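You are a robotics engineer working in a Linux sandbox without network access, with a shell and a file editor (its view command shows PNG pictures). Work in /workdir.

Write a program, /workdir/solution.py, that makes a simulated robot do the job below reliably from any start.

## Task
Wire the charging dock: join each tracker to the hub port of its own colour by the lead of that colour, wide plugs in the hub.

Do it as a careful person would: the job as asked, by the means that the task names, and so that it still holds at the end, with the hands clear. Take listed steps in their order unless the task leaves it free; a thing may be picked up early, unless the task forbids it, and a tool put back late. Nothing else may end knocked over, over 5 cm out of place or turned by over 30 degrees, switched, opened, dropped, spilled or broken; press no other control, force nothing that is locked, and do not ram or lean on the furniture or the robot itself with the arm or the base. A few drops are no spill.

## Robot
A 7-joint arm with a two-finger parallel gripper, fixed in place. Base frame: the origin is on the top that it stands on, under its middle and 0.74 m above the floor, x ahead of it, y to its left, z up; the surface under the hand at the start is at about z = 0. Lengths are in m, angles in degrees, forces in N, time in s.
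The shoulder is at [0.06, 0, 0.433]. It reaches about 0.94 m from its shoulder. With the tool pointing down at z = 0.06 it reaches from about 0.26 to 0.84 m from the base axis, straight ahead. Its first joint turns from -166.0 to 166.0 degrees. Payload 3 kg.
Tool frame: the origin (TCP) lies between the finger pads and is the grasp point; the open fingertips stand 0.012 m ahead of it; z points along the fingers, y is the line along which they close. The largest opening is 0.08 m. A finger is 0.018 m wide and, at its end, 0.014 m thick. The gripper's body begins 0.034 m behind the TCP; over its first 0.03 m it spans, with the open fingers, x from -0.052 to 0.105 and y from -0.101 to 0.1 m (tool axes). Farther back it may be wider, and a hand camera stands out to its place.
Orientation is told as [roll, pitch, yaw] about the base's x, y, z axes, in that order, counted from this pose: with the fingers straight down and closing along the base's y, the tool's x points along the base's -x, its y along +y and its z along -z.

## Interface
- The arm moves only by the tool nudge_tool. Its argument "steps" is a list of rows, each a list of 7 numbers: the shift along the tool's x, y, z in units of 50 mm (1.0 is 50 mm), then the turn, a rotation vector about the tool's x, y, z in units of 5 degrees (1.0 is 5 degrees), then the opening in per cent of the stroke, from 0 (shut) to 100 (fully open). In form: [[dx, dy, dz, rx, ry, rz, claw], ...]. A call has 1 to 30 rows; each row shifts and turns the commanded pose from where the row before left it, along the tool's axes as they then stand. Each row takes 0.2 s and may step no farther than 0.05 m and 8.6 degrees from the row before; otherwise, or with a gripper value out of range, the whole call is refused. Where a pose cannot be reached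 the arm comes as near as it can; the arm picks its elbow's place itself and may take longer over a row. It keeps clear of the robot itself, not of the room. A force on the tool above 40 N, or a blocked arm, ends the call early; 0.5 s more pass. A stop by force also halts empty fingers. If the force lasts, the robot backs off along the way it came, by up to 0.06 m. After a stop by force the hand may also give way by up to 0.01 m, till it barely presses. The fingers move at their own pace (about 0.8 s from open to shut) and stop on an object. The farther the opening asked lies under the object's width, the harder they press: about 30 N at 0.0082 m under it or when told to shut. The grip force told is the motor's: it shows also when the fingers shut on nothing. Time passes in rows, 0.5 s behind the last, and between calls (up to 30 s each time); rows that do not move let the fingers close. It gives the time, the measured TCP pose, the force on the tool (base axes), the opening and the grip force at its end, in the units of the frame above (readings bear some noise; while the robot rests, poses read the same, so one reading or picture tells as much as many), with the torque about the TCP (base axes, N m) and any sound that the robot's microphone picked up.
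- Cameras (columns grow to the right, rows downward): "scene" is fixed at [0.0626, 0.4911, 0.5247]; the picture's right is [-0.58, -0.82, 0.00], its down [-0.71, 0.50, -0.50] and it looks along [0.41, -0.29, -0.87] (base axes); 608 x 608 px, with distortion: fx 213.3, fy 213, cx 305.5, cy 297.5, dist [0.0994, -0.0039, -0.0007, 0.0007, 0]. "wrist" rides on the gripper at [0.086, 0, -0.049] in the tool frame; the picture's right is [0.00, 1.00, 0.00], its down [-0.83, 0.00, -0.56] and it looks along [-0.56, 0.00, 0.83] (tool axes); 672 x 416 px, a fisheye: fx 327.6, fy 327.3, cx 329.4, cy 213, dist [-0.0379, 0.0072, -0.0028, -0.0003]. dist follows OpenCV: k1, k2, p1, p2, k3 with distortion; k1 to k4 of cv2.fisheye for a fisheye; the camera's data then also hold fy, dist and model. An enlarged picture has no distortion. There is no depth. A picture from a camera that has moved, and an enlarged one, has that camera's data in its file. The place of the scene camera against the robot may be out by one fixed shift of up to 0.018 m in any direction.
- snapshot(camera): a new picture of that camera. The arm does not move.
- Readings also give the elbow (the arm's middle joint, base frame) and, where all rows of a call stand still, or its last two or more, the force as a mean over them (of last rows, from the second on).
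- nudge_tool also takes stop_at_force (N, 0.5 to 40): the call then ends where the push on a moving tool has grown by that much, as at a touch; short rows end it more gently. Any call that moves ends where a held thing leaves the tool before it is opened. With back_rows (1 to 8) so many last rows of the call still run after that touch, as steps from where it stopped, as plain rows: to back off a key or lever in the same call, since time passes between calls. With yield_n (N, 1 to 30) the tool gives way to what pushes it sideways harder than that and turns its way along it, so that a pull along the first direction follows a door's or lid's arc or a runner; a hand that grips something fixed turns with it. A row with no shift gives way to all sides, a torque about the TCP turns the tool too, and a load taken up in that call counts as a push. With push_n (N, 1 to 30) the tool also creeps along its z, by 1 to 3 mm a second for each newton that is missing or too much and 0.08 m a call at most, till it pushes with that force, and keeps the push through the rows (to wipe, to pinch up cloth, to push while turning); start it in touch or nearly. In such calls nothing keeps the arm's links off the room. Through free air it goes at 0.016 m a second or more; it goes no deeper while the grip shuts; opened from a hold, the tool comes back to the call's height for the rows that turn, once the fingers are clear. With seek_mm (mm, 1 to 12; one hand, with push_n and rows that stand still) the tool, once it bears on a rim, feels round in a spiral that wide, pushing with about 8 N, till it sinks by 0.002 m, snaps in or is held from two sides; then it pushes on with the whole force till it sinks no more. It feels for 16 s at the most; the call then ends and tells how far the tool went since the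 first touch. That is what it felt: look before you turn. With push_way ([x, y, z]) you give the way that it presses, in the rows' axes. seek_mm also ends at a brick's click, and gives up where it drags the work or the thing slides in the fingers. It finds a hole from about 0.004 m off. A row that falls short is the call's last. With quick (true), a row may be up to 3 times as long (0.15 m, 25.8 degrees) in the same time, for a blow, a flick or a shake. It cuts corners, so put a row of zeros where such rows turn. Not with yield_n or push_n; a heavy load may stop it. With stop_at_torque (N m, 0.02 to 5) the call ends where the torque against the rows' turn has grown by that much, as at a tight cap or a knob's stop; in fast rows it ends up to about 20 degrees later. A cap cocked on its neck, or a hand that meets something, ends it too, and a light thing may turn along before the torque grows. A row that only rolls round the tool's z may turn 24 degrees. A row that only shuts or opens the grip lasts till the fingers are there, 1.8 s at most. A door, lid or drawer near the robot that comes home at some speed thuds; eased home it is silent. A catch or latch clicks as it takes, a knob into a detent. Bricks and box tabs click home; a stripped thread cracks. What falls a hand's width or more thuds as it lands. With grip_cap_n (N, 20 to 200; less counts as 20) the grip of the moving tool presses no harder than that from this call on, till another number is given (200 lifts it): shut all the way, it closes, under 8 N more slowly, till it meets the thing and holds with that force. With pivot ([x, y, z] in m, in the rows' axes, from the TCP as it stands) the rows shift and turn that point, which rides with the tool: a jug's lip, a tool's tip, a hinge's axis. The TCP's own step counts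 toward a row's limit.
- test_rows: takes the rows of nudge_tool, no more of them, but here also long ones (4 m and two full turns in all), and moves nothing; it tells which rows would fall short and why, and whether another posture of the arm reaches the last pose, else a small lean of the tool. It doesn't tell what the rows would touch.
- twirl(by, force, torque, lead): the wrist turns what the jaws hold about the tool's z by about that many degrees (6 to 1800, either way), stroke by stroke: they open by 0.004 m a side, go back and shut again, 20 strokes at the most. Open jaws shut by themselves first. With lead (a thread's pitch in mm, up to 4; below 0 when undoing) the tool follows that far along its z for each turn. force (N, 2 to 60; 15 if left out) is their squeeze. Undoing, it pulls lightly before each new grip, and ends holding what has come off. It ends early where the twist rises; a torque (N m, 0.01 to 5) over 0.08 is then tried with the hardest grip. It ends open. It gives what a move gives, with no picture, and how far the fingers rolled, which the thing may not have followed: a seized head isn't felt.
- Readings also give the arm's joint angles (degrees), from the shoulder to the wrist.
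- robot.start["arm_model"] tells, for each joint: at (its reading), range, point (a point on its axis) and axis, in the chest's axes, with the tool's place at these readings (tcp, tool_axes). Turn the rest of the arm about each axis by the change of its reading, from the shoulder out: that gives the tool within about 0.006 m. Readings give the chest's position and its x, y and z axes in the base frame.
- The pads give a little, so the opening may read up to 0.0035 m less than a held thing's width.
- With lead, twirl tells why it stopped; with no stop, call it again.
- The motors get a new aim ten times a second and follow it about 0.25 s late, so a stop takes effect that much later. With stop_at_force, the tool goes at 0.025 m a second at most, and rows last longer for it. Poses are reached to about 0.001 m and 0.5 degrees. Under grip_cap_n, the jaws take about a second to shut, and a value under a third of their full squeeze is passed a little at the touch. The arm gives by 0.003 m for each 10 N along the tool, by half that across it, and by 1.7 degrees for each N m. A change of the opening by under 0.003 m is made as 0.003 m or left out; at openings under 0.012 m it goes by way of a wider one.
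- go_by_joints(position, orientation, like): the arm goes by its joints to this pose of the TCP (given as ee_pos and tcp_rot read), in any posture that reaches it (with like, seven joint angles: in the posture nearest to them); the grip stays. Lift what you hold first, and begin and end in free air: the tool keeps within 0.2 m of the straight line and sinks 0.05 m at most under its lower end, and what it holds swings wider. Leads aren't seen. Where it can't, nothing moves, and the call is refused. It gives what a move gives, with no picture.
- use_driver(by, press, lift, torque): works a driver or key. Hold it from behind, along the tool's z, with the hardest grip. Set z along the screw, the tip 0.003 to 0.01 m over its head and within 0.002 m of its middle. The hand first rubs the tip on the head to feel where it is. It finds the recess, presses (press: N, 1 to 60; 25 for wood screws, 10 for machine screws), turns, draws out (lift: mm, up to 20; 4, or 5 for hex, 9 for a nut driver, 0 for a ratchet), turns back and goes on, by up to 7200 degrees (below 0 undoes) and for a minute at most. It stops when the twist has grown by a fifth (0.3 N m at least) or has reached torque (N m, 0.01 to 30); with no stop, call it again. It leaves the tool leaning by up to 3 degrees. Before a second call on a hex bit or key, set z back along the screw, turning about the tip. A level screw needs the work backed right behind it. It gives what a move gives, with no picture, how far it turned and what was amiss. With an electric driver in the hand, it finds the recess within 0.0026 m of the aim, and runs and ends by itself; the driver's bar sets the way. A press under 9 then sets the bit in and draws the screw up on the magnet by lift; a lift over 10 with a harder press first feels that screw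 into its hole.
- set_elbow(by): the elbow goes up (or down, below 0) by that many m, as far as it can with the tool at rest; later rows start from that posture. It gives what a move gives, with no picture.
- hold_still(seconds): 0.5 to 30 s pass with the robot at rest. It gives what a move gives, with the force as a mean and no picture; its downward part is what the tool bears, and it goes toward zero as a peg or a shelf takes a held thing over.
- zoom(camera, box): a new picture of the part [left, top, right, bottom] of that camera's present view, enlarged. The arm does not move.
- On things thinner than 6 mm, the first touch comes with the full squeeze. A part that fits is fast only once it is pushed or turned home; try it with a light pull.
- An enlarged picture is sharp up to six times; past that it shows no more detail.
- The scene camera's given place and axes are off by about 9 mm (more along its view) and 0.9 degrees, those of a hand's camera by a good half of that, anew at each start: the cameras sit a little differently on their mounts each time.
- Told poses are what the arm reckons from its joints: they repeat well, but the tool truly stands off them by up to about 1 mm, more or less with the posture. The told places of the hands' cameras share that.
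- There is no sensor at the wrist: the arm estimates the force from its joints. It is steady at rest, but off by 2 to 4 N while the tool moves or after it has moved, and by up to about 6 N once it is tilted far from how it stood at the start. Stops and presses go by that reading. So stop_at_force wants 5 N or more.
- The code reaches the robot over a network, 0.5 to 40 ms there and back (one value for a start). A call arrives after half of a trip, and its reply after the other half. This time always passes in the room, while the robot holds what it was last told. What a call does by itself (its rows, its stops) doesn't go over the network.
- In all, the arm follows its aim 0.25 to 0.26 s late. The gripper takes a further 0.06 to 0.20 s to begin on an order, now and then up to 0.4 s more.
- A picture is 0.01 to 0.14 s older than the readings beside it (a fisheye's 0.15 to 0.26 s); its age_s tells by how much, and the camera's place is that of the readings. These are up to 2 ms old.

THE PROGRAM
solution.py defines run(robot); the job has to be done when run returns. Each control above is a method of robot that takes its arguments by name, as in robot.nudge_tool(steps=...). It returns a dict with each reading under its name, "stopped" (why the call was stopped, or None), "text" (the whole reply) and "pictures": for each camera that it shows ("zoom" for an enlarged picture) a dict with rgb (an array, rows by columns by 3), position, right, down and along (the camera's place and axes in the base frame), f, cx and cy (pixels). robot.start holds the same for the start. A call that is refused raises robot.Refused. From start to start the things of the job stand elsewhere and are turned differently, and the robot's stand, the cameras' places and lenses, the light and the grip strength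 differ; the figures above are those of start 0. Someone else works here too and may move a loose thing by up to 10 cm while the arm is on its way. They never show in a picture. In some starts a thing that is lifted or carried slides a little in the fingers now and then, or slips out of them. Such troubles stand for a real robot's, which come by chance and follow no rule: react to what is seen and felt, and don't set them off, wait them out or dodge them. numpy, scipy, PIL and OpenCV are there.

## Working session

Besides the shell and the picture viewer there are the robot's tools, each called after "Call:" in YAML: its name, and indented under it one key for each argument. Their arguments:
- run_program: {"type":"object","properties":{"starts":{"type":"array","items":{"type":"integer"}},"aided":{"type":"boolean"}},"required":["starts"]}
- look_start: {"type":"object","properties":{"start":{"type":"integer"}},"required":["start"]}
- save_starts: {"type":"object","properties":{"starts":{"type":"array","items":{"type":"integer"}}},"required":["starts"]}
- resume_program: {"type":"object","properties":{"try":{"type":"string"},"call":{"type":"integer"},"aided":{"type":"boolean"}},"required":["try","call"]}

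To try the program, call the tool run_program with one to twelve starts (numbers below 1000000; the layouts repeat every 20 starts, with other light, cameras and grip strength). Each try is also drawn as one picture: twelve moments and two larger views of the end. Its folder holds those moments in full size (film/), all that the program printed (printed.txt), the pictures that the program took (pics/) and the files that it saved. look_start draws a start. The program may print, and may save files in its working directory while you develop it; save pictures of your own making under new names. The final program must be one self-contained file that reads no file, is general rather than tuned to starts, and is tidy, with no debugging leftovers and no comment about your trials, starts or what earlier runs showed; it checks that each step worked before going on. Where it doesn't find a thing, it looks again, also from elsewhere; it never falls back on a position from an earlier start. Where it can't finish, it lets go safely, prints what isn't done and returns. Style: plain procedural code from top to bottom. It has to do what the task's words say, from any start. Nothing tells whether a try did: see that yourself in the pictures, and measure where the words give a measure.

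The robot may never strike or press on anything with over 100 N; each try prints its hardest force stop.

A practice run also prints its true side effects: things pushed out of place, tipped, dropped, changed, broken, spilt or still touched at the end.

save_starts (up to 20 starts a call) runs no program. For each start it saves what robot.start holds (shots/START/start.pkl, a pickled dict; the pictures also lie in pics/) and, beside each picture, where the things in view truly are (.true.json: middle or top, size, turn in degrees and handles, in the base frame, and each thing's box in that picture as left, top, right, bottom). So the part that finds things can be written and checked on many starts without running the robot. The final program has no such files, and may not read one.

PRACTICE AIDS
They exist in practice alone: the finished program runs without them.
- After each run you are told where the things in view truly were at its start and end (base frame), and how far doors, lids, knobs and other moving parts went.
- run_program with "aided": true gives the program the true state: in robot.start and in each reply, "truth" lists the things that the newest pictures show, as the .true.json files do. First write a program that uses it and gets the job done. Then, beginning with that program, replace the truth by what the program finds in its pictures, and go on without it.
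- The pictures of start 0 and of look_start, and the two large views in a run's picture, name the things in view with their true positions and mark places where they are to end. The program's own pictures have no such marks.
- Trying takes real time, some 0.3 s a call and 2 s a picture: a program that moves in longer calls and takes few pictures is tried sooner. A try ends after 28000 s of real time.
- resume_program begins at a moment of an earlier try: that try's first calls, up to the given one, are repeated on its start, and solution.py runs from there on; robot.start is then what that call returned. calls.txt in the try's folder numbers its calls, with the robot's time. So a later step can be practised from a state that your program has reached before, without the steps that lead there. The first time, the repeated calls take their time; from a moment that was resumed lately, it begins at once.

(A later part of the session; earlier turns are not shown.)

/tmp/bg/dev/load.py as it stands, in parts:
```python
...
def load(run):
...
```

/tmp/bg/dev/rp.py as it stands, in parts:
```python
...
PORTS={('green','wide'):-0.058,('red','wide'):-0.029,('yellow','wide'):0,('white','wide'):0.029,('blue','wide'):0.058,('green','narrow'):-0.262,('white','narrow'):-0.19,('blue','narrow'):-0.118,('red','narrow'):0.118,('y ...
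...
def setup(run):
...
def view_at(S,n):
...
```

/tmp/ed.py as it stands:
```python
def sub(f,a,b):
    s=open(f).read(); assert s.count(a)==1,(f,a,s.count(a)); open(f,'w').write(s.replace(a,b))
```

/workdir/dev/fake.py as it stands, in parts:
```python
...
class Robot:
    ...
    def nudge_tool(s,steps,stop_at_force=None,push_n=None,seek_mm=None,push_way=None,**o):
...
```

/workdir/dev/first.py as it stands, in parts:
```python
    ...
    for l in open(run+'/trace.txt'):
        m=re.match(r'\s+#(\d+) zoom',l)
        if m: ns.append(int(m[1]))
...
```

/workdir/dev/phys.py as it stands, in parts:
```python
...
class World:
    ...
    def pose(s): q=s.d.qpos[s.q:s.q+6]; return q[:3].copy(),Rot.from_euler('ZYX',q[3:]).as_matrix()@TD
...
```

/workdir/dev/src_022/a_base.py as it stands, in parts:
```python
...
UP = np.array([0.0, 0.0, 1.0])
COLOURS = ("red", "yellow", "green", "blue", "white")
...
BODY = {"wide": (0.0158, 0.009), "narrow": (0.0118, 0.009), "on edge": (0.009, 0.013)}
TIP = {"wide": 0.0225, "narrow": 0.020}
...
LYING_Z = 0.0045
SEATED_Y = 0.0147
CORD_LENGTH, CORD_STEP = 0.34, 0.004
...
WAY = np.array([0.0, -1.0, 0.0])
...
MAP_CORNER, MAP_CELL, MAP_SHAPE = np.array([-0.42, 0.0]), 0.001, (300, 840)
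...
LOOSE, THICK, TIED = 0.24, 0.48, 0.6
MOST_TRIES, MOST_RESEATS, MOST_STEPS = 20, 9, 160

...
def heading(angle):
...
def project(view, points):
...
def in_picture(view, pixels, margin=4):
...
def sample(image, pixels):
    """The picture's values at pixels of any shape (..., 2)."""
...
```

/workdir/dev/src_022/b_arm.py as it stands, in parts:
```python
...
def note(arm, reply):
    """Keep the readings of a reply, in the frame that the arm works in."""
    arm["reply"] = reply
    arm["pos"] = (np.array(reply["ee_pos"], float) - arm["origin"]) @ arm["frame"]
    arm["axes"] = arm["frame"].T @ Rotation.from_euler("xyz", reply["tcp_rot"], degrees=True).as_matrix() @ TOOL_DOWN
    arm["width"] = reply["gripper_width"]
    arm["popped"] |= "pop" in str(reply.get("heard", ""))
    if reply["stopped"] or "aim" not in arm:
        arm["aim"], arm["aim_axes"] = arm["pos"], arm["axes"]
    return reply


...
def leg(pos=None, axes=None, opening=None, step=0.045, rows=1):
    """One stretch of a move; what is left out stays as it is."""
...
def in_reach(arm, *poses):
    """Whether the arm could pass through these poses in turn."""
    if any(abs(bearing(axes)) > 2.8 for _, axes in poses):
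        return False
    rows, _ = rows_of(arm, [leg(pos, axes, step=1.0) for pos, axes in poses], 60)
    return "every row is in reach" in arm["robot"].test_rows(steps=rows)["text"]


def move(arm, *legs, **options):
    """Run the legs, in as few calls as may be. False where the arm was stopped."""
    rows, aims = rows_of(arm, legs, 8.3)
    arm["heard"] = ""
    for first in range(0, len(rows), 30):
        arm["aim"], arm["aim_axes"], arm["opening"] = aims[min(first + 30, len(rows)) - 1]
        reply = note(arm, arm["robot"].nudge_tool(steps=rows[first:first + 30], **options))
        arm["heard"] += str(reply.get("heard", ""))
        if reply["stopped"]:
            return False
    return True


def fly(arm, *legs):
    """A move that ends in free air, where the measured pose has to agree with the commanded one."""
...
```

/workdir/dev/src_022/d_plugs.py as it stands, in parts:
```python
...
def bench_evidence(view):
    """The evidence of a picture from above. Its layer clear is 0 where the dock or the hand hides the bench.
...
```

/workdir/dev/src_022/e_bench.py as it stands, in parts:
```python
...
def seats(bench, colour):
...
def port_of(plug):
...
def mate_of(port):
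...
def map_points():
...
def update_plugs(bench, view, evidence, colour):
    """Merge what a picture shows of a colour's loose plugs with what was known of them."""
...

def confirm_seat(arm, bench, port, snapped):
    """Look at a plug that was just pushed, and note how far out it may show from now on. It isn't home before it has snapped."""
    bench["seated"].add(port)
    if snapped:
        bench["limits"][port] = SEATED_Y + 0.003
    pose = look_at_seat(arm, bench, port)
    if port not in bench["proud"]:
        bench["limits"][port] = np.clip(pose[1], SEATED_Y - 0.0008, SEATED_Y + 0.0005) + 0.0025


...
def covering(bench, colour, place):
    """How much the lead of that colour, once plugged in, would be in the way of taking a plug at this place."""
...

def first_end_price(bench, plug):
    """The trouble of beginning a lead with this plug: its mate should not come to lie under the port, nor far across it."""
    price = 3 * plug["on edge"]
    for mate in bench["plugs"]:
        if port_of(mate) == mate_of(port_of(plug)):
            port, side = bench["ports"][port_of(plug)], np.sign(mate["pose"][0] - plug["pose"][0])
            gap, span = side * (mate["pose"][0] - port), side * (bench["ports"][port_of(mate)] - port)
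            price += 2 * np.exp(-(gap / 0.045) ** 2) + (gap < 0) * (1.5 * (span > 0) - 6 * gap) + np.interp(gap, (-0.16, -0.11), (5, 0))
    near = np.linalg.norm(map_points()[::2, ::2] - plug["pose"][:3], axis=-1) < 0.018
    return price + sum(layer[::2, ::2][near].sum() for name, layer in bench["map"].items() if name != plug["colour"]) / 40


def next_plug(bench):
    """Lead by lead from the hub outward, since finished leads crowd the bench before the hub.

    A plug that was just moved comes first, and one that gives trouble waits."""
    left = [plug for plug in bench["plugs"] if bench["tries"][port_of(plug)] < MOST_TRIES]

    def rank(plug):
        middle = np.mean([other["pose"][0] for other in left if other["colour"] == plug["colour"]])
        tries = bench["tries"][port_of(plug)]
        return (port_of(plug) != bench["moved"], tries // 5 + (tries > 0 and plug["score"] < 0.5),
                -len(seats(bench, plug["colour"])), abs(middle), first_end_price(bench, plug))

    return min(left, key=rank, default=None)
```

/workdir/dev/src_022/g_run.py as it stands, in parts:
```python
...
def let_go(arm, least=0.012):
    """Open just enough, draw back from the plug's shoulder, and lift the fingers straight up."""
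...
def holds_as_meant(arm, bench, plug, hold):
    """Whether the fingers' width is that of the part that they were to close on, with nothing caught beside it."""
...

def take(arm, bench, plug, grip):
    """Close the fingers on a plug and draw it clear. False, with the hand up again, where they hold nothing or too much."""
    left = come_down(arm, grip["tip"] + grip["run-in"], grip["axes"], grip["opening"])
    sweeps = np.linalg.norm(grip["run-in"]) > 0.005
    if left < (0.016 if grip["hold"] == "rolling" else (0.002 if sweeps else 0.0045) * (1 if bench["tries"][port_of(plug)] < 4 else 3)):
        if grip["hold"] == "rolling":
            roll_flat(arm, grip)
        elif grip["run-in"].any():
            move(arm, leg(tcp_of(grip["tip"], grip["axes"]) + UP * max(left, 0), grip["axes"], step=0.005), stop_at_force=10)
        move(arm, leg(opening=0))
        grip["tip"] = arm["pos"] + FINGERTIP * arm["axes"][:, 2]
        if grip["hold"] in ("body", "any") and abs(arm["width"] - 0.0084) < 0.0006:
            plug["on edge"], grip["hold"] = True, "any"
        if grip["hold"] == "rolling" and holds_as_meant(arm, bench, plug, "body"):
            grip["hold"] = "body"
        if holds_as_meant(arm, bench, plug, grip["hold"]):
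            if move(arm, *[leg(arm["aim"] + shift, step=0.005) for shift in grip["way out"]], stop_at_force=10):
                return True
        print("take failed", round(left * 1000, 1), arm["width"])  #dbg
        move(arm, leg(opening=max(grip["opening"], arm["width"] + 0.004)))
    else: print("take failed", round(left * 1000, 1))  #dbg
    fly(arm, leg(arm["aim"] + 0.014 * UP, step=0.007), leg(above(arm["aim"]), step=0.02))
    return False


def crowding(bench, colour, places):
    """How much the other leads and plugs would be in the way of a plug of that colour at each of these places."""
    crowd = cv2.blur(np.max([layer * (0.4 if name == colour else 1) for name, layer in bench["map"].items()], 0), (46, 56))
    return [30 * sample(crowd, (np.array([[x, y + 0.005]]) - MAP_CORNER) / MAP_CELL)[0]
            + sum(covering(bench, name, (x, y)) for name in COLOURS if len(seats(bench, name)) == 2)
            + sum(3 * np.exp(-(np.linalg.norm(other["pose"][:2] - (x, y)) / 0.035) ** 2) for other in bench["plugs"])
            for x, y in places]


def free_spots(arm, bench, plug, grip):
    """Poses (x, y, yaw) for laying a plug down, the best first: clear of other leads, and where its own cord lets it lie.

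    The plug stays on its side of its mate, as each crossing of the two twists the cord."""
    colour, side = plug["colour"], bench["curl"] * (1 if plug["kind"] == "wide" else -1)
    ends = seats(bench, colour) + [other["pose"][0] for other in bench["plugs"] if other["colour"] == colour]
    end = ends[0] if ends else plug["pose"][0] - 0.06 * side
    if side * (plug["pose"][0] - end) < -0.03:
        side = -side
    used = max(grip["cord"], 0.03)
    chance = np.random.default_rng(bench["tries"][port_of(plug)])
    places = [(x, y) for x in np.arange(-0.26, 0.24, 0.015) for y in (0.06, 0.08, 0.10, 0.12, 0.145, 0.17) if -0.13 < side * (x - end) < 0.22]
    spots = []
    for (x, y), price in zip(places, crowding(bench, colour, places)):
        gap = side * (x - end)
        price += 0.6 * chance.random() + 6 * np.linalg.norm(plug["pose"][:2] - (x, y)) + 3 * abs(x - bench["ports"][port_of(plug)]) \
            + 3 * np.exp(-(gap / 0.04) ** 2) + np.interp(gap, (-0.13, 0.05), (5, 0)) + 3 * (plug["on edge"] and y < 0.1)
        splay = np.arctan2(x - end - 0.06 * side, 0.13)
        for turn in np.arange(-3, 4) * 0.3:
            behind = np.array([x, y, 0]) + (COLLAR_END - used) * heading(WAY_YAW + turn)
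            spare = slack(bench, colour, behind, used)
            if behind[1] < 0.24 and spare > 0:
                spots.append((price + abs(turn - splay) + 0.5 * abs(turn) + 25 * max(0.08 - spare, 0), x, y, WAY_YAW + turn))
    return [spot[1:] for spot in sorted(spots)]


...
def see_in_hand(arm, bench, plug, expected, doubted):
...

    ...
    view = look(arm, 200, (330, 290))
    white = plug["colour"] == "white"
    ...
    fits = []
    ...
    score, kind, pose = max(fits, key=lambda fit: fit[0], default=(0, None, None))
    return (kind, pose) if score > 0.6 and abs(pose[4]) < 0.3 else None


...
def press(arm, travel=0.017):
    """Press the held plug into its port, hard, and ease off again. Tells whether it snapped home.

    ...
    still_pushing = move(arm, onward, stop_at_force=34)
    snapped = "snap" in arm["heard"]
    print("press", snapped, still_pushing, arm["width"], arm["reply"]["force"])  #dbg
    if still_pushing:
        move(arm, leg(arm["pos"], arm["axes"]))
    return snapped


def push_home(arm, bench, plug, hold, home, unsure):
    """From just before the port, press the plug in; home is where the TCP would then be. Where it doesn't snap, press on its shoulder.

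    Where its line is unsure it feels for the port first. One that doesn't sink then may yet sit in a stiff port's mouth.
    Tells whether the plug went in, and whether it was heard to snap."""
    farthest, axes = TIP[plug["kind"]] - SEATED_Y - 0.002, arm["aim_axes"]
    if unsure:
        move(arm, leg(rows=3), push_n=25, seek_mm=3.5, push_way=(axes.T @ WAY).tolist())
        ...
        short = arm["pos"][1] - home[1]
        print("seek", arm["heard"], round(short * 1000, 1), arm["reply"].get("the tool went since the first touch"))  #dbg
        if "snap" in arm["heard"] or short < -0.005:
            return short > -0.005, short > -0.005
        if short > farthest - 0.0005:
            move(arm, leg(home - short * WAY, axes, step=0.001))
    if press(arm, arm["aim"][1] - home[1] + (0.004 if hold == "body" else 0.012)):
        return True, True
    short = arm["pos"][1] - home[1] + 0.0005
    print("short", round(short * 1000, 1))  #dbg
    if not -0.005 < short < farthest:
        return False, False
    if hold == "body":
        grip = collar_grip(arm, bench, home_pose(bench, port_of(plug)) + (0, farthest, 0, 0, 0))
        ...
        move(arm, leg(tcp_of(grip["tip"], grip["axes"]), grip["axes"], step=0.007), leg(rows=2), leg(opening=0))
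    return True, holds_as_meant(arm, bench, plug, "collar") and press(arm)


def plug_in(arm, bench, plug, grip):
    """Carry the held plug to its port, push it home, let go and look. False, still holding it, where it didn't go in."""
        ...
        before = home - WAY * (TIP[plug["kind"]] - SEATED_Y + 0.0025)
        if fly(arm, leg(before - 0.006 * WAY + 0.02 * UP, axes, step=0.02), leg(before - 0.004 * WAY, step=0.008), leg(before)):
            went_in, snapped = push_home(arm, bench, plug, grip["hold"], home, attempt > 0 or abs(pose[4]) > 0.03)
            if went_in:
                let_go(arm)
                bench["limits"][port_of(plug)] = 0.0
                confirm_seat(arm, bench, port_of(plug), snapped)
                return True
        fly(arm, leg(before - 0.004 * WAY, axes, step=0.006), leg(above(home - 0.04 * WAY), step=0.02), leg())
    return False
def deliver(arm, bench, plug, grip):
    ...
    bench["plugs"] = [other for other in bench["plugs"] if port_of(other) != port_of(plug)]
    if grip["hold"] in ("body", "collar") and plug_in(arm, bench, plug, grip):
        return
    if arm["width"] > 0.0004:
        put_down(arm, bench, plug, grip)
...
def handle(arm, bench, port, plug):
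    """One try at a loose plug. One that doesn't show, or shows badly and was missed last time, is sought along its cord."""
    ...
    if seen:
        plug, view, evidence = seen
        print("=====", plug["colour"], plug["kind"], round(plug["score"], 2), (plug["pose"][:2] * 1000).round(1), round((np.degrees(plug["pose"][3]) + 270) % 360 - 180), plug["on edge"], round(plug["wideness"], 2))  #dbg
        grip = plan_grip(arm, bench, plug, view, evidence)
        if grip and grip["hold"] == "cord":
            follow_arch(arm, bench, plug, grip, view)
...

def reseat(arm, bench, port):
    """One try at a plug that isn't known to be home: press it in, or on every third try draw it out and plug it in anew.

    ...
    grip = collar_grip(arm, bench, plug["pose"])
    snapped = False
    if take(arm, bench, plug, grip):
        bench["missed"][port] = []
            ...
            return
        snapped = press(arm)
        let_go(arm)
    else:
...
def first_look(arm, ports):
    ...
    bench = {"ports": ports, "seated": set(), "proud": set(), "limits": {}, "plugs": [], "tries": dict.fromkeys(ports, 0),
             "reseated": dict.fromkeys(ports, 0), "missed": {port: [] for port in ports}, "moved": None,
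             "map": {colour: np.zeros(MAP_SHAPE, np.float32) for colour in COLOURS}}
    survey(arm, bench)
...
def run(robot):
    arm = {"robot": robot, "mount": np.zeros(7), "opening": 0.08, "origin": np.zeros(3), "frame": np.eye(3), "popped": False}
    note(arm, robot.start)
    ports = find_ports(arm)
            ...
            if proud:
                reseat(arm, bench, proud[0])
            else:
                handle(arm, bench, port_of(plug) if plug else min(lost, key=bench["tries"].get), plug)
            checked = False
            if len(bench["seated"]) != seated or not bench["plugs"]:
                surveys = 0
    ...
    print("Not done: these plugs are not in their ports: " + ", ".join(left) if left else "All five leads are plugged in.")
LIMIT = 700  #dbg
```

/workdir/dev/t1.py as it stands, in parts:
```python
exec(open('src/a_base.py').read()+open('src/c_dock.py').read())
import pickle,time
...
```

View /tmp/m.png

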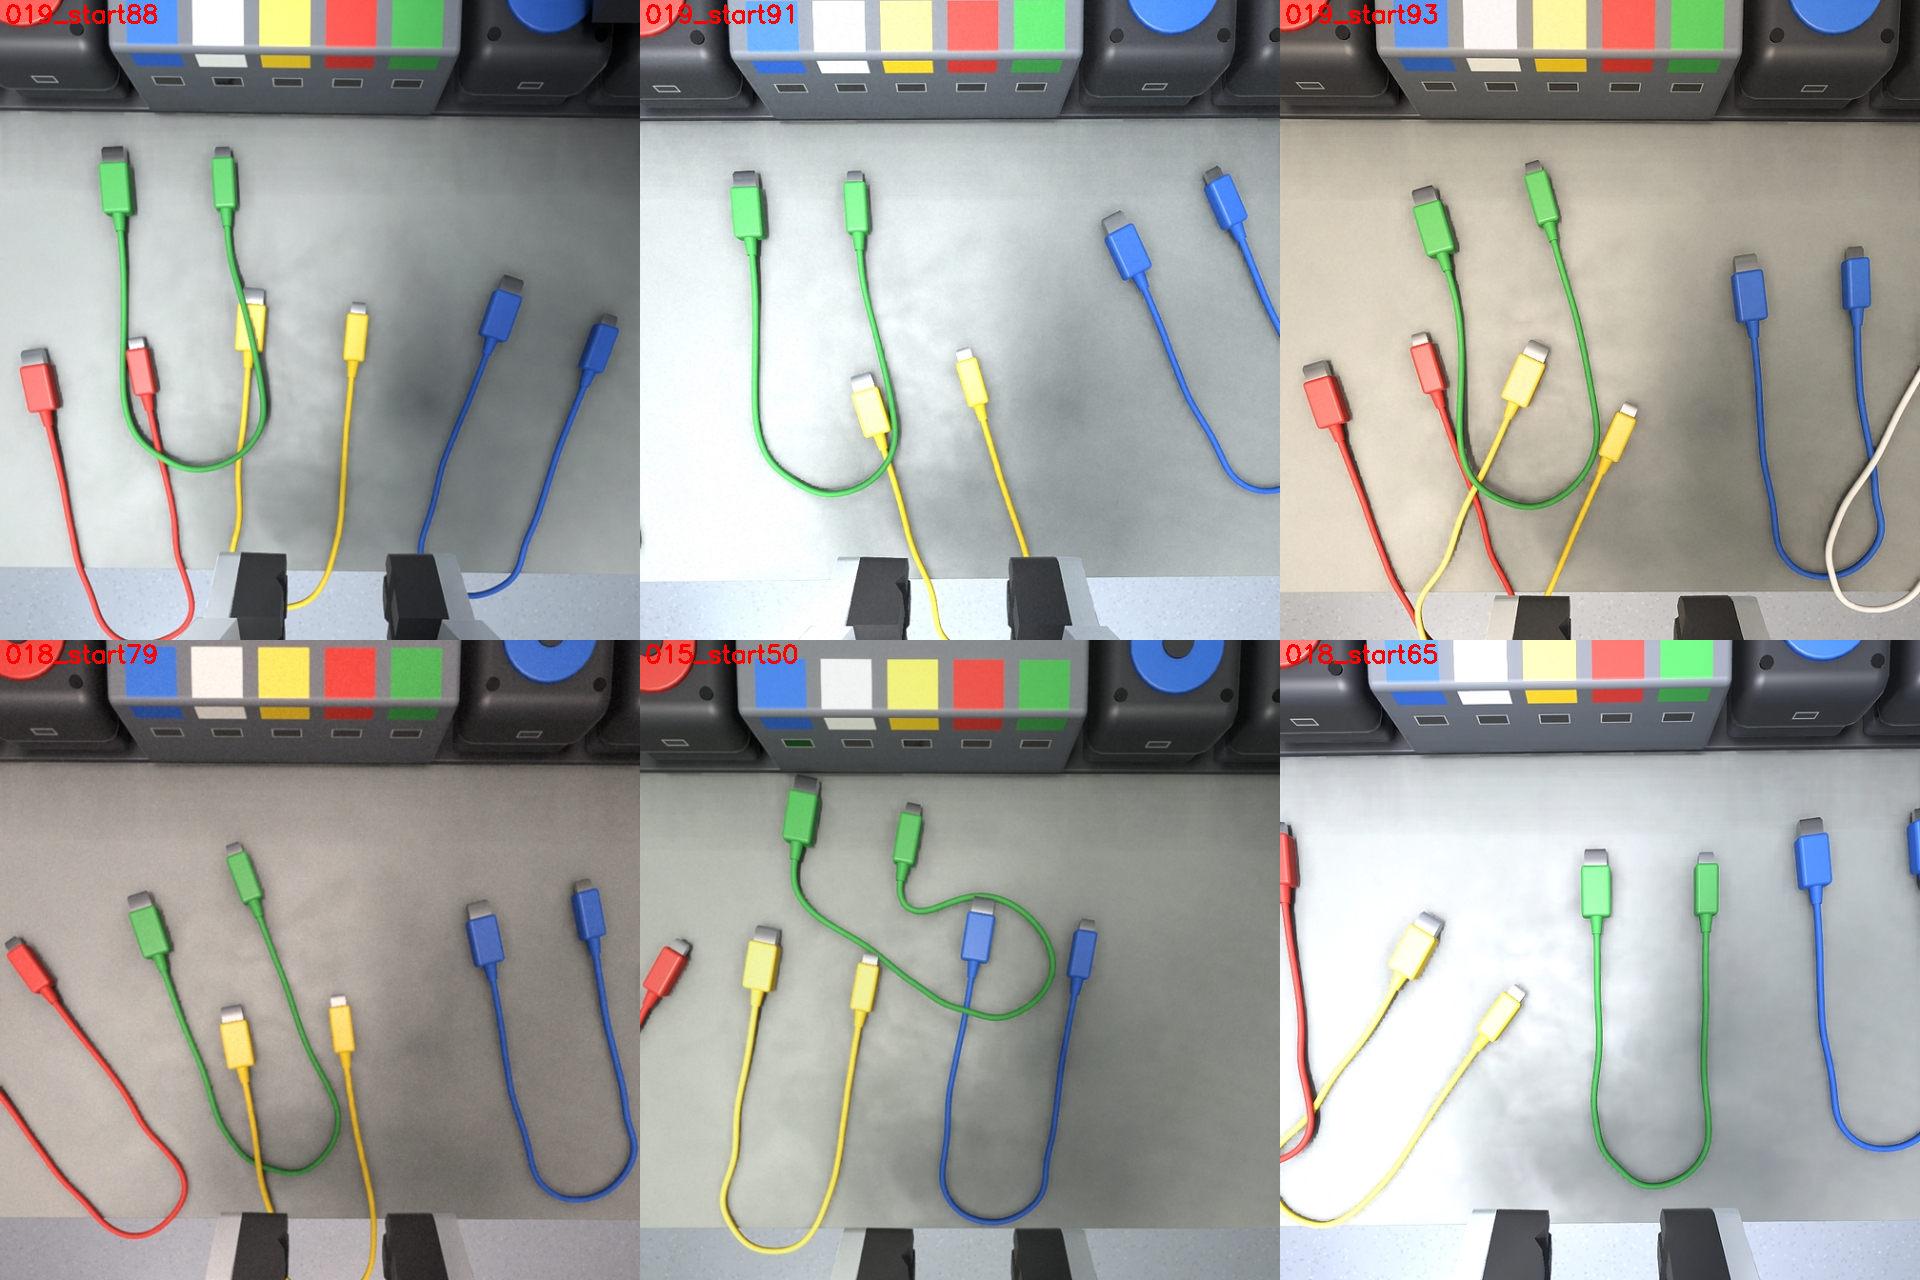

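```bash
cd /workdir; cat dev/rp.py; cat dev/load.py; cat dev/sv.py | head -40
```

```text
"""Replay the grip planning on a real run's pictures: rp.py RUN call...  (call = the zoom before '=====')"""
import sys,re,glob; sys.path.insert(0,'dev')
from load import *
np.set_printoptions(suppress=True,linewidth=200,legacy='1.25')
exec(''.join(open(f).read() for f in sorted(glob.glob('src/[a-z]_*.py'))))
PORTS={('green','wide'):-0.058,('red','wide'):-0.029,('yellow','wide'):0,('white','wide'):0.029,('blue','wide'):0.058,('green','narrow'):-0.262,('white','narrow'):-0.19,('blue','narrow'):-0.118,('red','narrow'):0.118,('yellow','narrow'):0.19}
in_reach=lambda *a:True
def setup(run):
    L=load(run); names={}; n=0
    for l in open(run+'/trace.txt'):
        m=re.match(r'\s+#(\d+)',l)
        if m: n=int(m[1])
        if l.startswith('=====') and 'proud' not in l: names[n]=tuple(l.split()[1:3])
        if l.startswith('calibration'): g=re.findall(r'\[(.*?)\]',l); mount=np.array(g[0].split(),float)/1000; o=np.array(g[1].split(),float)/1000
    return L,names,mount,np.r_[o[:2],0],spin(UP*o[3])
def view_at(S,n):
    L,names,mount,o,F=S; i=n
    while 'ee_pos' not in L[i][2]: i-=1
    arm=dict(origin=o,frame=F,mount=mount,popped=False,opening=.02); note(arm,L[i][2])
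    v=make_view(rgb(list(L[n][2]['pictures'].values())[0]),mount)
    return arm,dict(v,centre=(v['centre']-o)@F,axes=F.T@v['axes'],tool=arm['pos'],tool_axes=arm['axes'])
def truth_at(S,n):
    T={}
    for f,kw,r in S[0][:n+1]:
        for t in r.get('truth',[]): T[t['name']]=t
    return {(k.split()[1],k.split()[0]):((np.array(t['centre'])-S[3])@S[4],np.radians(t['yaw']+90),t['tilt']) for k,t in T.items() if k.endswith('plug')}
def bench_at(S,n):
    T=truth_at(S,n); seated={k for k,t in T.items() if t[0][2]>.025 and t[0][1]<.022}
    return dict(ports=PORTS,seated=seated,proud=set(),tries=dict.fromkeys(PORTS,1),missed={k:[] for k in PORTS},map={c:np.zeros(MAP_SHAPE,np.float32) for c in COLOURS},
        plugs=[dict(colour=k[0],kind=k[1],pose=np.r_[t[0][:2],LYING_Z,t[1],0],score=1,wideness=.3 if k[1]=='wide' else -.3,**{'on edge':False}) for k,t in T.items() if k not in seated])
if __name__=='__main__':
    ims=[]
    for a in sys.argv[1:]:
        if a.startswith('runs'): S=setup(a); continue
        n=int(a); arm,view=view_at(S,n); bench=bench_at(S,n); ev=bench_evidence(view); c,k=S[1][n]
        for cc in COLOURS:
            if missing(bench,cc): update_plugs(bench,view,ev,cc)
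        plug=[p for p in bench['plugs'] if (p['colour'],p['kind'])==(c,k)][0]
        keep={}; _c=clutter_round
        def clutter_round(*a): keep['c']=_c(*a); keep['cord']=a[-1]; return keep['c']
        print(n,c,k,end=' '); g=plan_grip(arm,bench,plug,view,ev); clutter_round=_c; low,w,air=keep['c'][:3]
        im=view['rgb'][:,:,::-1].copy()
        def dots(P,col,r=1):
            for p in project(view,P): cv2.circle(im,tuple(np.clip(p,-999,9999).astype(int).tolist()),r,col,-1)
        for wt,col in ((LOOSE,(255,255,0)),(THICK,(0,128,255)),(TIED,(255,0,255))): dots(lying(low[w==wt]),col,2)
        dots(hanging(air),(0,0,0),1); dots(keep['cord'],(0,255,255),2)
        if g:
            for t,col in ((g['tip']+g['run-in'],(255,255,255)),(g['tip'],(0,0,255))):
                for s in (-1,1):
                    Q=np.array([(x,s*(g['opening']/2+y),0) for x,y in ((-.009,0),(.009,0),(.009,.014),(-.009,.014))])@g['axes'].T+t
                    cv2.polylines(im,[project(view,Q).astype(np.int32)],True,col,2)
        cv2.putText(im,'#%d %s %s'%(n,c,k),(5,26),0,0.9,(0,0,255),2); ims.append(cv2.resize(im,(560,560),interpolation=cv2.INTER_AREA))
    c=min(3,len(ims))
    while len(ims)%c: ims.append(0*ims[0])
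    cv2.imwrite('/tmp/m.png',np.vstack([np.hstack(ims[i:i+c]) for i in range(0,len(ims),c)]))
import pickle, glob, cv2, numpy as np
def load(run):
    L=[]; f=open(run+'/log.pkl','rb')
    while True:
        try: L.append(pickle.load(f))
        except EOFError: break
    files=sorted(x for x in glob.glob(run+'/pics/*.png') if not x.split('/')[-1].startswith('000'))
    k=0
    for n,kw,r in L[1:]:
        for c,p in r.get('pictures',{}).items():
            if k<len(files): p['file']=files[k]
            k+=1
    return L
def pics(L):
    out=[]
    for n,kw,r in L[1:]:
        for c,p in r.get('pictures',{}).items():
            if 'file' in p: out.append(p)
    return out
def rgb(p):
    return dict(p,rgb=cv2.imread(p['file'])[:,:,::-1].copy())
def src(*names):
    return ''.join(open('src/'+n).read() for n in names)
import sys; sys.path.insert(0,'dev')
from load import *
exec(src('a_base.py','b_arm.py','c_dock.py'))
# orthophotos of surveys: consecutive pairs of 416 zooms
def ortho(views,pose,mount,res=0.0007):
    X,Y=np.meshgrid(np.arange(0.32,-0.34,-res),np.arange(-0.02,0.26,res))
    P=dock_points(pose,np.stack([X,Y,0*X+0.008],-1)); out=np.zeros(X.shape+(3,),np.uint8); best=np.full(X.shape,9.)
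    for v in views:
        v=make_view(v,mount); px=project(v,P); d=np.linalg.norm(P[...,:2]-v['centre'][:2],axis=-1)
        ok=in_picture(v,px)&(d<best); out[ok]=sample(v['rgb'],px)[ok]; best[ok]=d[ok]
    return out
if __name__=='__main__':
    import re
    cols=[]
    for run in sys.argv[1:]:
        l=[x for x in open(run+'/trace.txt') if x.startswith('calibration')][-1]
        mount,pose=[np.array(a.split(),float)/1000 for a in re.findall(r'\[(.*?)\]',l)[:2]]
        L=load(run); S=[r['pictures']['zoom'] for n,kw,r in L if n=='zoom' and kw['box']==[122,0,538,416]]
        cols.append(np.vstack([ortho([rgb(p) for p in S[i:i+2]],pose,mount) for i in range(0,min(len(S),8),2)]))
    cv2.imwrite('dev/a.png',np.hstack(cols)[:,:,::-1])
```

```bash
cd /workdir; cat > dev/ov.py <<'E'
import sys; sys.argv,runs=sys.argv[:1],sys.argv[1:]
exec(open('dev/rp.py').read().split("if __name__")[0])
def first_bench(run):
    S=setup(run); ns=[]
    for l in open(run+'/trace.txt'):
        m=re.match(r'\s+#(\d+) zoom',l)
        if m: ns.append(int(m[1]))
        if l.startswith('survey'): break
    bench=dict(ports=PORTS,seated=set(),proud=set(),tries=dict.fromkeys(PORTS,0),missed={k:[] for k in PORTS},map={c:np.zeros(MAP_SHAPE,np.float32) for c in COLOURS},plugs=[],moved=None,waiting=None,curl=1)
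    for n in ns[-3:]:
        arm,view=view_at(S,n); ev=bench_evidence(view); px=project(view,map_points()); seen=in_picture(view,px)&(sample(ev['clear'],px)>.9)
        for c in COLOURS:
            bench['map'][c][seen]=sample(ev['cords'][c],px[seen])>.55; update_plugs(bench,view,ev,c)
    return bench
if __name__=='__main__':
  out={}
  for run in runs:
    try: out[run]=first_bench(run)
    except Exception as e: print(run,repr(e))
  pickle.dump(out,open('/tmp/benches.pkl','wb'))
E
time python3 dev/ov.py runs/022_* runs/019_* runs/018_* runs/015_* runs/014_* runs/013_*
cat > /tmp/t.py <<'E'
import sys; sys.argv=sys.argv[:1]
exec(open('dev/rp.py').read().split("if __name__")[0])
B=pickle.load(open('/tmp/benches.pkl','rb'))
K=cv2.getStructuringElement(cv2.MORPH_ELLIPSE,(25,25))
for run in sorted(B,key=lambda r:int(r.split('start')[1])%20):
    b=B[run]; G={c:cv2.morphologyEx(b['map'][c],cv2.MORPH_BLACKHAT,K) for c in COLOURS}
    o='%2d %s %d'%(int(run.split('start')[1])%20,run[5:],len(b['plugs']))
    for p in b['plugs']:
        near=np.linalg.norm(map_points()-p['pose'][:3]+.04*heading(p['pose'][3]),axis=-1)<.05
        for c in COLOURS:
            if c!=p['colour']:
                u,v=(G[p['colour']]*b['map'][c])[near].sum(),(G[c]*b['map'][p['colour']])[near].sum()
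                if u+v: o+=' | %s%s %s over %d under %d'%(p['colour'][0],p['kind'][0],c[0],u,v)
    print(o)
E
python3 /tmp/t.py
```

```text
runs/018_start63 UnboundLocalError("cannot access local variable 'mount' where it is not associated with a value")
 0 022_start100 10
 1 014_start41 10 | gn b over 0 under 9 | bw g over 9 under 0
 1 013_start21 10 | gn b over 0 under 12 | bw g over 12 under 0
 2 022_start102 10 | rw y over 20 under 3
 2 019_start82 10 | rw y over 20 under 2
 2 018_start62 10 | rw y over 19 under 2
 3 019_start83 10
 3 014_start43 10
 4 015_start44 10 | gw y over 4 under 0
 5 018_start65 10
 6 014_start46 10 | yn g over 7 under 0 | gw y over 0 under 7
 7 022_start107 10 | rn y over 22 under 0 | yw r over 0 under 22
 7 015_start47 10 | rn y over 23 under 0 | yw r over 0 under 23
 8 019_start88 10 | rn y over 1 under 0 | rn g over 8 under 0 | yw g over 65 under 0 | gn y over 0 under 63
 8 018_start68 10 | rn y over 1 under 0 | rn g over 12 under 0 | yw g over 53 under 0 | gn y over 0 under 53
 8 013_start28 10 | rn y over 1 under 0 | rn g over 7 under 0 | yw g over 50 under 0 | gn y over 0 under 53
 9 022_start109 10 | gn b over 0 under 2
10 015_start50 10 | bw g over 8 under 0
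11 019_start91 10 | yw g over 14 under 1
12 013_start32 10 | yw r over 0 under 10
13 019_start93 10 | rn y over 21 under 1 | yw r over 1 under 21 | yw g over 15 under 1 | ww b over 0 under 8
13 018_start73 10 | rn y over 18 under 4 | yw r over 4 under 18 | yw g over 13 under 1 | ww b over 0 under 8
14 022_start114 10 | rn y over 1 under 14
15 022_start115 10
16 022_start116 10
17 022_start117 10 | rn y over 16 under 0 | yw r over 0 under 16
18 022_start118 10 | rw y over 21 under 0
18 019_start98 10 | rw y over 23 under 0
19 018_start79 10 | yw g over 0 under 13
real	2m17.753s
user	2m8.757s
sys	0m2.242s
```

```bash
cd /workdir; cat > /tmp/e23.py <<'E'
exec(open('/tmp/ed.py').read())
sub('src/a_base.py','MOST_TRIES, MOST_RESEATS, MOST_STEPS = 20, 9, 160','MOST_TRIES, MOST_RESEATS, MOST_STEPS = 20, 9, 90')
sub('src/b_arm.py' if 'arm["popped"] |=' in open('src/b_arm.py').read() else 'src/a_base.py','''    arm["popped"] |= "pop" in str(reply.get("heard", ""))
''','''    arm["popped"] |= "pop" in str(reply.get("heard", ""))
    arm["snapped"] |= "snap" in str(reply.get("heard", ""))
''')
f='src/b_arm.py'
sub(f,'''    arm["heard"] = ""
''','')
sub(f,'''        reply = note(arm, arm["robot"].nudge_tool(steps=rows[first:first + 30], **options))
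        arm["heard"] += str(reply.get("heard", ""))
        if reply["stopped"]:
''','''        if note(arm, arm["robot"].nudge_tool(steps=rows[first:first + 30], **options))["stopped"]:
''')
f='src/e_bench.py'
sub(f,'def confirm_seat(arm, bench, port, snapped):','def confirm_seat(arm, bench, port):')
sub(f,'    if snapped:\n','    if arm["snapped"]:\n')
sub(f,'''def first_end_price(bench, plug):
    """The trouble of beginning a lead with this plug: its mate should not come to lie under the port, nor far across it."""
''','''def in_bight(bench, colour, place):
    """Whether a place lies between the two strands of a lead whose ends are both loose."""
    corners = [(plug["pose"][:3] - back * heading(plug["pose"][3]))[:2]
               for plug in bench["plugs"] if plug["colour"] == colour for back in (0, CORD_LENGTH / 2)]
    return len(corners) == 4 and cv2.pointPolygonTest(cv2.convexHull(np.float32(corners)), tuple(map(float, place[:2])), False) > 0


def overlap(bench, plug, colour):
    """1 where the lead of that colour lies over this plug's cord close behind it, -1 where it passes beneath, else 0.

    The upper cord shows in a gap of the lower one."""
    middle = (plug["pose"][:2] - 0.04 * heading(plug["pose"][3])[:2] - MAP_CORNER) / MAP_CELL
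    own, other = (cv2.getRectSubPix(bench["map"][name], (141, 141), middle.round().tolist()) for name in (plug["colour"], colour))
    own_gaps, other_gaps = (cv2.morphologyEx(part, cv2.MORPH_BLACKHAT, cv2.getStructuringElement(cv2.MORPH_ELLIPSE, (25, 25)))
                            for part in (own, other))
    cells = (other * own_gaps - own * other_gaps)[25:-25, 25:-25].sum()
    return np.sign(cells) * (abs(cells) > 5)


def first_end_price(bench, plug):
    """The trouble of beginning a lead with this plug: its mate should not come to lie under the port, nor far across it.

    A narrow mate near the dock is easily rolled onto its edge by a cord that is led across it."""
''')
sub(f,'''np.interp(gap, (-0.16, -0.11), (5, 0))
''','''np.interp(gap, (-0.16, -0.11), (5, 0))
            price += (mate["kind"] == "narrow" and gap < -0.03) * np.interp(mate["pose"][1], (0.08, 0.12), (3, 0))
''')
sub(f,'''    A plug that was just moved comes first, and one that gives trouble waits."""
    left = [plug for plug in bench["plugs"] if bench["tries"][port_of(plug)] < MOST_TRIES]
''','''    A plug that was just moved comes first. One that gives trouble waits, and so does a lead that another one lies on."""
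    left = [plug for plug in bench["plugs"] if bench["tries"][port_of(plug)] < MOST_TRIES]
    loose = [colour for colour in COLOURS if not seats(bench, colour)]
    pinned = {plug["colour"] for plug in left for colour in loose if colour != plug["colour"] and overlap(bench, plug, colour) > 0}
''')
sub(f,'''-len(seats(bench, plug["colour"])), abs(middle), first_end_price(bench, plug))

    return min(left, key=rank, default=None)
''','''-len(seats(bench, plug["colour"])), plug["colour"] in pinned, abs(middle), first_end_price(bench, plug))

    return min(left, key=rank, default=None)


def in_the_way(bench, plug):
    """A plug to lay aside before a lead is begun with this one: one that the lead would snare, or its mate right under the port."""
    colour, port = plug["colour"], bench["ports"][port_of(plug)]
    others = [other for other in bench["plugs"] if bench["tries"][port_of(other)] < 2]
    snared = [other for other in others
              if other["colour"] != colour and in_bight(bench, colour, other["pose"]) and overlap(bench, other, colour) < 0]
    beneath = [other for other in others
               if port_of(other) == mate_of(port_of(plug)) and abs(other["pose"][0] - port) < 0.042 and other["pose"][1] < 0.085]
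    return next(iter(snared + beneath), None)
''')
f='src/g_run.py'
sub(f,'''def take(arm, bench, plug, grip):
''','''def pat_flat(arm):
    """Press the plug between the open fingers onto the bench. A bend in its cord may hold it up askew, so that it jams in a grip."""
    low = arm["aim"]
    move(arm, leg(low + 0.02 * UP, step=0.007), leg(opening=0.005))
    move(arm, leg(low + 0.003 * UP, step=0.003), stop_at_force=14)
    print("pat", round((arm["pos"] - low)[2] * 1000, 1))  #dbg


def take(arm, bench, plug, grip):
''')
sub(f,'''            plug["on edge"], grip["hold"] = True, "any"
''','''            plug["on edge"], grip["hold"] = True, "any"
            bench["on edge"].add(port_of(plug))
''')
sub(f,'''        move(arm, leg(opening=max(grip["opening"], arm["width"] + 0.004)))
''','''        jammed = grip["hold"] == "body" and 0 < arm["width"] - BODY[plug["kind"]][0] < 0.004
        move(arm, leg(opening=max(grip["opening"], arm["width"] + 0.004)))
        if jammed:
            pat_flat(arm)
''')
sub(f,'''    return [30 * sample(crowd, (np.array([[x, y + 0.005]]) - MAP_CORNER) / MAP_CELL)[0]
            + sum(covering(bench, name, (x, y)) for name in COLOURS if len(seats(bench, name)) == 2)
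''','''    others = [name for name in COLOURS if name != colour]
    strung = [name for name in others if len(seats(bench, name)) == 2 or name in (bench["waiting"] or ())]
    return [30 * sample(crowd, (np.array([[x, y + 0.005]]) - MAP_CORNER) / MAP_CELL)[0]
            + sum(covering(bench, name, (x, y)) for name in strung) + sum(4 * in_bight(bench, name, (x, y)) for name in others)
''')
sub(f,'''        side = -side
''','''        side = -side
    if bench["waiting"] == mate_of(port_of(plug)):
        end = bench["ports"][bench["waiting"]]
''')
sub(f,'np.arange(-0.26, 0.24, 0.015)','np.arange(-0.26, 0.255, 0.015)')
sub(f,'score > 0.6 and abs(pose[4]) < 0.3 else None','score > 0.6 and abs(pose[4]) < (0.3 if bench["tries"][port_of(plug)] < 4 else 0.5) else None')
sub(f,'''    snapped = "snap" in arm["heard"]
    print("press", snapped, still_pushing, arm["width"], arm["reply"]["force"])  #dbg
    if still_pushing:
        move(arm, leg(arm["pos"], arm["axes"]))
    return snapped
''','''    print("press", arm["snapped"], still_pushing, arm["width"], arm["reply"]["force"])  #dbg
    if still_pushing:
        move(arm, leg(arm["pos"], arm["axes"]))
''')
sub(f,'and ease off again. Tells whether it snapped home.','and ease off again.')
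sub(f,'''    Tells whether the plug went in, and whether it was heard to snap."""
    farthest, axes = TIP[plug["kind"]] - SEATED_Y - 0.002, arm["aim_axes"]
''','''    Tells whether the plug went in."""
    farthest, axes = TIP[plug["kind"]] - SEATED_Y - 0.002, arm["aim_axes"]
    arm["snapped"] = False
''')
sub(f,'''print("seek", arm["heard"], round''','''print("seek", "snap" * arm["snapped"], round''')
sub(f,'''        if "snap" in arm["heard"] or short < -0.005:
            return short > -0.005, short > -0.005
''','''        if arm["snapped"] or short < -0.005:
            return short > -0.005
''')
sub(f,'''    if press(arm, arm["aim"][1] - home[1] + (0.004 if hold == "body" else 0.012)):
        return True, True
''','''    press(arm, arm["aim"][1] - home[1] + (0.006 if hold == "body" else 0.012))
    if arm["snapped"]:
        return True
''')
sub(f,'        return False, False\n','        return False\n')
sub(f,'''    return True, holds_as_meant(arm, bench, plug, "collar") and press(arm)
''','''    if holds_as_meant(arm, bench, plug, "collar"):
        press(arm)
    return True
''')
sub(f,'''        if fly(arm, leg(before - 0.006 * WAY + 0.02 * UP, axes, step=0.02), leg(before - 0.004 * WAY, step=0.008), leg(before)):
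            went_in, snapped = push_home(arm, bench, plug, grip["hold"], home, attempt > 0 or abs(pose[4]) > 0.03)
            if went_in:
                let_go(arm)
                bench["limits"][port_of(plug)] = 0.0
                confirm_seat(arm, bench, port_of(plug), snapped)
                return True
''','''        if fly(arm, leg(before - 0.006 * WAY + 0.02 * UP, axes, step=0.02), leg(before - 0.004 * WAY, step=0.008), leg(before)) \\
                and push_home(arm, bench, plug, grip["hold"], home, attempt > 0 or abs(pose[4]) > 0.03):
            let_go(arm)
            bench["limits"][port_of(plug)], bench["missed"][port_of(plug)] = 0.0, []
            confirm_seat(arm, bench, port_of(plug))
            return True
''')
sub(f,'''    if grip["hold"] in ("body", "collar") and plug_in(arm, bench, plug, grip):
        return
''','''    if grip["hold"] in ("body", "collar") and not bench["waiting"]:
        if plug_in(arm, bench, plug, grip):
            return
        bench["missed"][port_of(plug)].append(grip)
''')
sub(f,'''        plug, view, evidence = seen
''','''        plug, view, evidence = seen
        plug["on edge"] |= port in bench["on edge"] and 0 < plug["score"] < 0.86
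        bench["on edge"].discard(port)
''')
sub(f,'''def reseat(arm, bench, port):
''','''def make_room(arm, bench, plug, other):
    """Lay another plug aside, so that this one can go next."""
    bench["waiting"] = port_of(plug)
    handle(arm, bench, port_of(other), other)
    bench["waiting"], bench["moved"] = None, port_of(plug)


def reseat(arm, bench, port):
''')
sub(f,'    snapped = False\n','    arm["snapped"] = False\n')
sub(f,'        snapped = press(arm)\n','        press(arm)\n')
sub(f,'    confirm_seat(arm, bench, port, snapped)\n','    confirm_seat(arm, bench, port)\n')
sub(f,'''"missed": {port: [] for port in ports}, "moved": None,
             "map"''','''"missed": {port: [] for port in ports}, "on edge": set(),
             "moved": None, "waiting": None, "map"''')
sub(f,'"frame": np.eye(3), "popped": False}','"frame": np.eye(3),\n           "popped": False, "snapped": False}')
sub(f,'''                reseat(arm, bench, proud[0])
            else:
''','''                reseat(arm, bench, proud[0])
            elif plug and in_the_way(bench, plug):
                make_room(arm, bench, plug, in_the_way(bench, plug))
            else:
''')
sub(f,'LIMIT = 700','LIMIT = 1000')
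E
python3 /tmp/e23.py && grep -n '"heard"' src/*.py; sed -i 's/popped=False,/popped=False,snapped=False,/' dev/rp.py
cat > /tmp/t.py <<'E'
import sys; sys.argv=sys.argv[:1]
exec(open('dev/rp.py').read().split("if __name__")[0])
B=pickle.load(open('/tmp/benches.pkl','rb'))
nm=lambda p:p['colour'][0]+p['kind'][0]
for run in sorted(B,key=lambda r:int(r.split('start')[1])%20):
    b=B[run]; o='%2d %s'%(int(run.split('start')[1])%20,run[5:])
    while b['plugs']:
        p=next_plug(b); w=in_the_way(b,p)
        if w:
            b['waiting']=port_of(p); b['plugs']=[q for q in b['plugs'] if q is not w]; b['tries'][port_of(w)]+=1
            s=free_spots(None,b,w,dict(cord=0))[0]; b['plugs'].append(dict(w,pose=np.r_[s[0],s[1],LYING_Z,s[2],0])); b['waiting']=None; b['moved']=port_of(p)
            o+=' (%s->%d %d %d)'%(nm(w),s[0]*1000,s[1]*1000,np.degrees(s[2])+90); continue
        o+=' '+nm(p); b['plugs']=[q for q in b['plugs'] if q is not p]; b['seated'].add(port_of(p)); b['moved']=None
        if len(seats(b,p['colour']))==2: b['map'][p['colour']]*=0
    print(o)
E
python3 /tmp/t.py
```

```text
src/b_arm.py:28:    arm["popped"] |= "pop" in str(reply.get("heard", ""))
src/b_arm.py:29:    arm["snapped"] |= "snap" in str(reply.get("heard", ""))
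 0 022_start100 gn gw yn yw bw bn rn rw ww wn
 1 014_start41 gn gw yn yw bw bn rn rw ww wn
 1 013_start21 gn gw yn yw bw bn rn rw ww wn
 2 022_start102 gn gw (yw->250 120 0) yn yw rw rn bw bn ww wn
 2 019_start82 gn gw (yw->250 120 0) yn yw rw rn bw bn ww wn
 2 018_start62 gn gw (yw->250 120 0) yn yw rw rn bw bn ww wn
 3 019_start83 gn gw yn yw bw bn rn rw ww wn
 3 014_start43 gn gw yn yw bw bn rn rw ww wn
 4 015_start44 gn gw yn yw bw bn rn rw ww wn
 5 018_start65 gn gw yn yw bw bn rn rw ww wn
 6 014_start46 gn gw yn yw bw bn rn rw ww wn
 7 022_start107 gn gw yn yw bw bn rn rw ww wn
 7 015_start47 gn gw yn yw bw bn rn rw ww wn
 8 019_start88 gn gw yw yn rw rn bw bn ww wn
 8 018_start68 gn gw yw yn rw rn bw bn ww wn
 8 013_start28 gn gw yw yn rw rn bw bn ww wn
 9 022_start109 gn gw yn yw bw bn rn rw ww wn
10 015_start50 gn gw bw bn yn yw rn rw ww wn
11 019_start91 gn gw yw yn bw bn rn rw ww wn
12 013_start32 gn gw yn yw bw bn rn rw ww wn
13 019_start93 gn gw yw yn rw rn bw bn ww wn
13 018_start73 gn gw yw yn rw rn bw bn ww wn
14 022_start114 gn gw (rn->40 145 -34) (yw->250 80 0) yn yw rn rw bw bn ww wn
15 022_start115 gn gw yn yw bw bn rn rw ww wn
16 022_start116 gn gw yn yw bw bn rn rw ww wn
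17 022_start117 gn gw yn yw bw bn rn rw ww wn
18 022_start118 gn gw yn yw rw rn bw bn ww wn
18 019_start98 gn gw yn yw rw rn bw bn ww wn
19 018_start79 yw yn gn gw bw bn rn rw ww wn
```

```bash
cd /workdir; cat > /tmp/t2.py <<'E'
import sys; sys.argv=sys.argv[:1]
exec(open('dev/rp.py').read().split("if __name__")[0])
B=pickle.load(open('/tmp/benches.pkl','rb'))
b=B['runs/022_start102']; w=[p for p in b['plugs'] if port_of(p)==('yellow','wide')][0]
b['plugs']=[q for q in b['plugs'] if q is not w]; b['waiting']=('yellow','narrow'); b['tries'][port_of(w)]=1
print(np.round(crowding(b,'yellow',[(x,y) for x in (.235,.25) for y in (.06,.08,.1,.12)]),2))
print(np.round(free_spots(None,b,w,dict(cord=0))[:25],3))
im=np.zeros(MAP_SHAPE+(3,),np.uint8)
for c,v in dict(red=(0,0,255),yellow=(0,255,255),green=(0,255,0),blue=(255,0,0),white=(255,255,255)).items(): im[b['map'][c]>0]=v
cv2.imwrite('/tmp/m.png',im[:,::-1])
E
python3 /tmp/t2.py
```

```text
[0. 0. 0. 0. 0. 0. 0. 0.]
[[ 0.25   0.12  -1.571]
 [ 0.25   0.08  -1.571]
 [ 0.25   0.1   -1.571]
 [ 0.25   0.06  -1.571]
 [ 0.25   0.12  -1.271]
 [ 0.25   0.12  -1.871]
 [ 0.25   0.145 -1.571]
 [ 0.25   0.08  -1.271]
 [ 0.25   0.08  -1.871]
 [ 0.235  0.06  -1.571]
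 [ 0.25   0.1   -1.271]
 [ 0.25   0.1   -1.871]
 [ 0.25   0.17  -1.571]
 [ 0.25   0.06  -1.271]
 [ 0.25   0.06  -1.871]
 [ 0.235  0.06  -1.871]
 [ 0.235  0.145 -1.571]
 [ 0.235  0.08  -1.571]
 [ 0.25   0.12  -0.971]
 [ 0.25   0.12  -2.171]
 [ 0.25   0.145 -1.271]
 [ 0.25   0.145 -1.871]
 [ 0.25   0.08  -0.971]
 [ 0.25   0.08  -2.171]
 [ 0.235  0.06  -1.271]]
```

View /tmp/m.png

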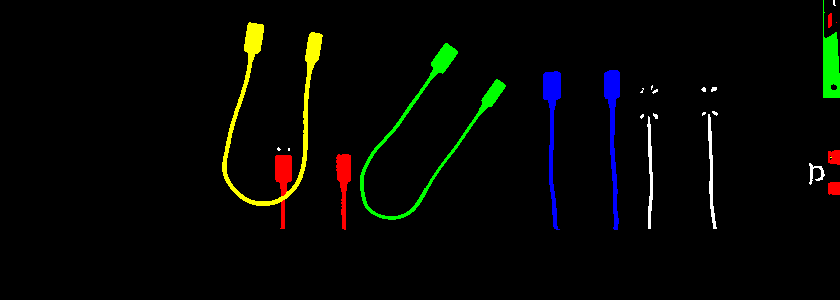

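```bash
cd /workdir; python3 - <<'E'
exec(open('/tmp/ed.py').read())
f='src/g_run.py'
sub(f,'''    chance = np.random.default_rng(bench["tries"][port_of(plug)])
''','''    tries = bench["tries"][port_of(plug)]
    chance = np.random.default_rng(tries)
''')
sub(f,'price += 0.6 * chance.random() +','price += 0.6 * (tries > 1) * chance.random() +')
E
python3 /tmp/t.py | grep -E '^( 2|14)'; time STIFF=0.1 LIMIT=900 dev/ord.sh s23 '' 22 34 28 20; cat /tmp/s23.log
```

```text
 2 022_start102 gn gw (yw->250 60 0) yn yw rw rn bw bn ww wn
 2 019_start82 gn gw (yw->250 60 0) yn yw rw rn bw bn ww wn
 2 018_start62 gn gw (yw->250 60 0) yn yw rw rn bw bn ww wn
14 022_start114 gn gw (rn->70 170 -17) (yw->250 60 0) yn yw rn rw bw bn ww wn
Still running in the background as job /tmp/bash_jobs.1000/1124704bb905 (pid 10525).
```

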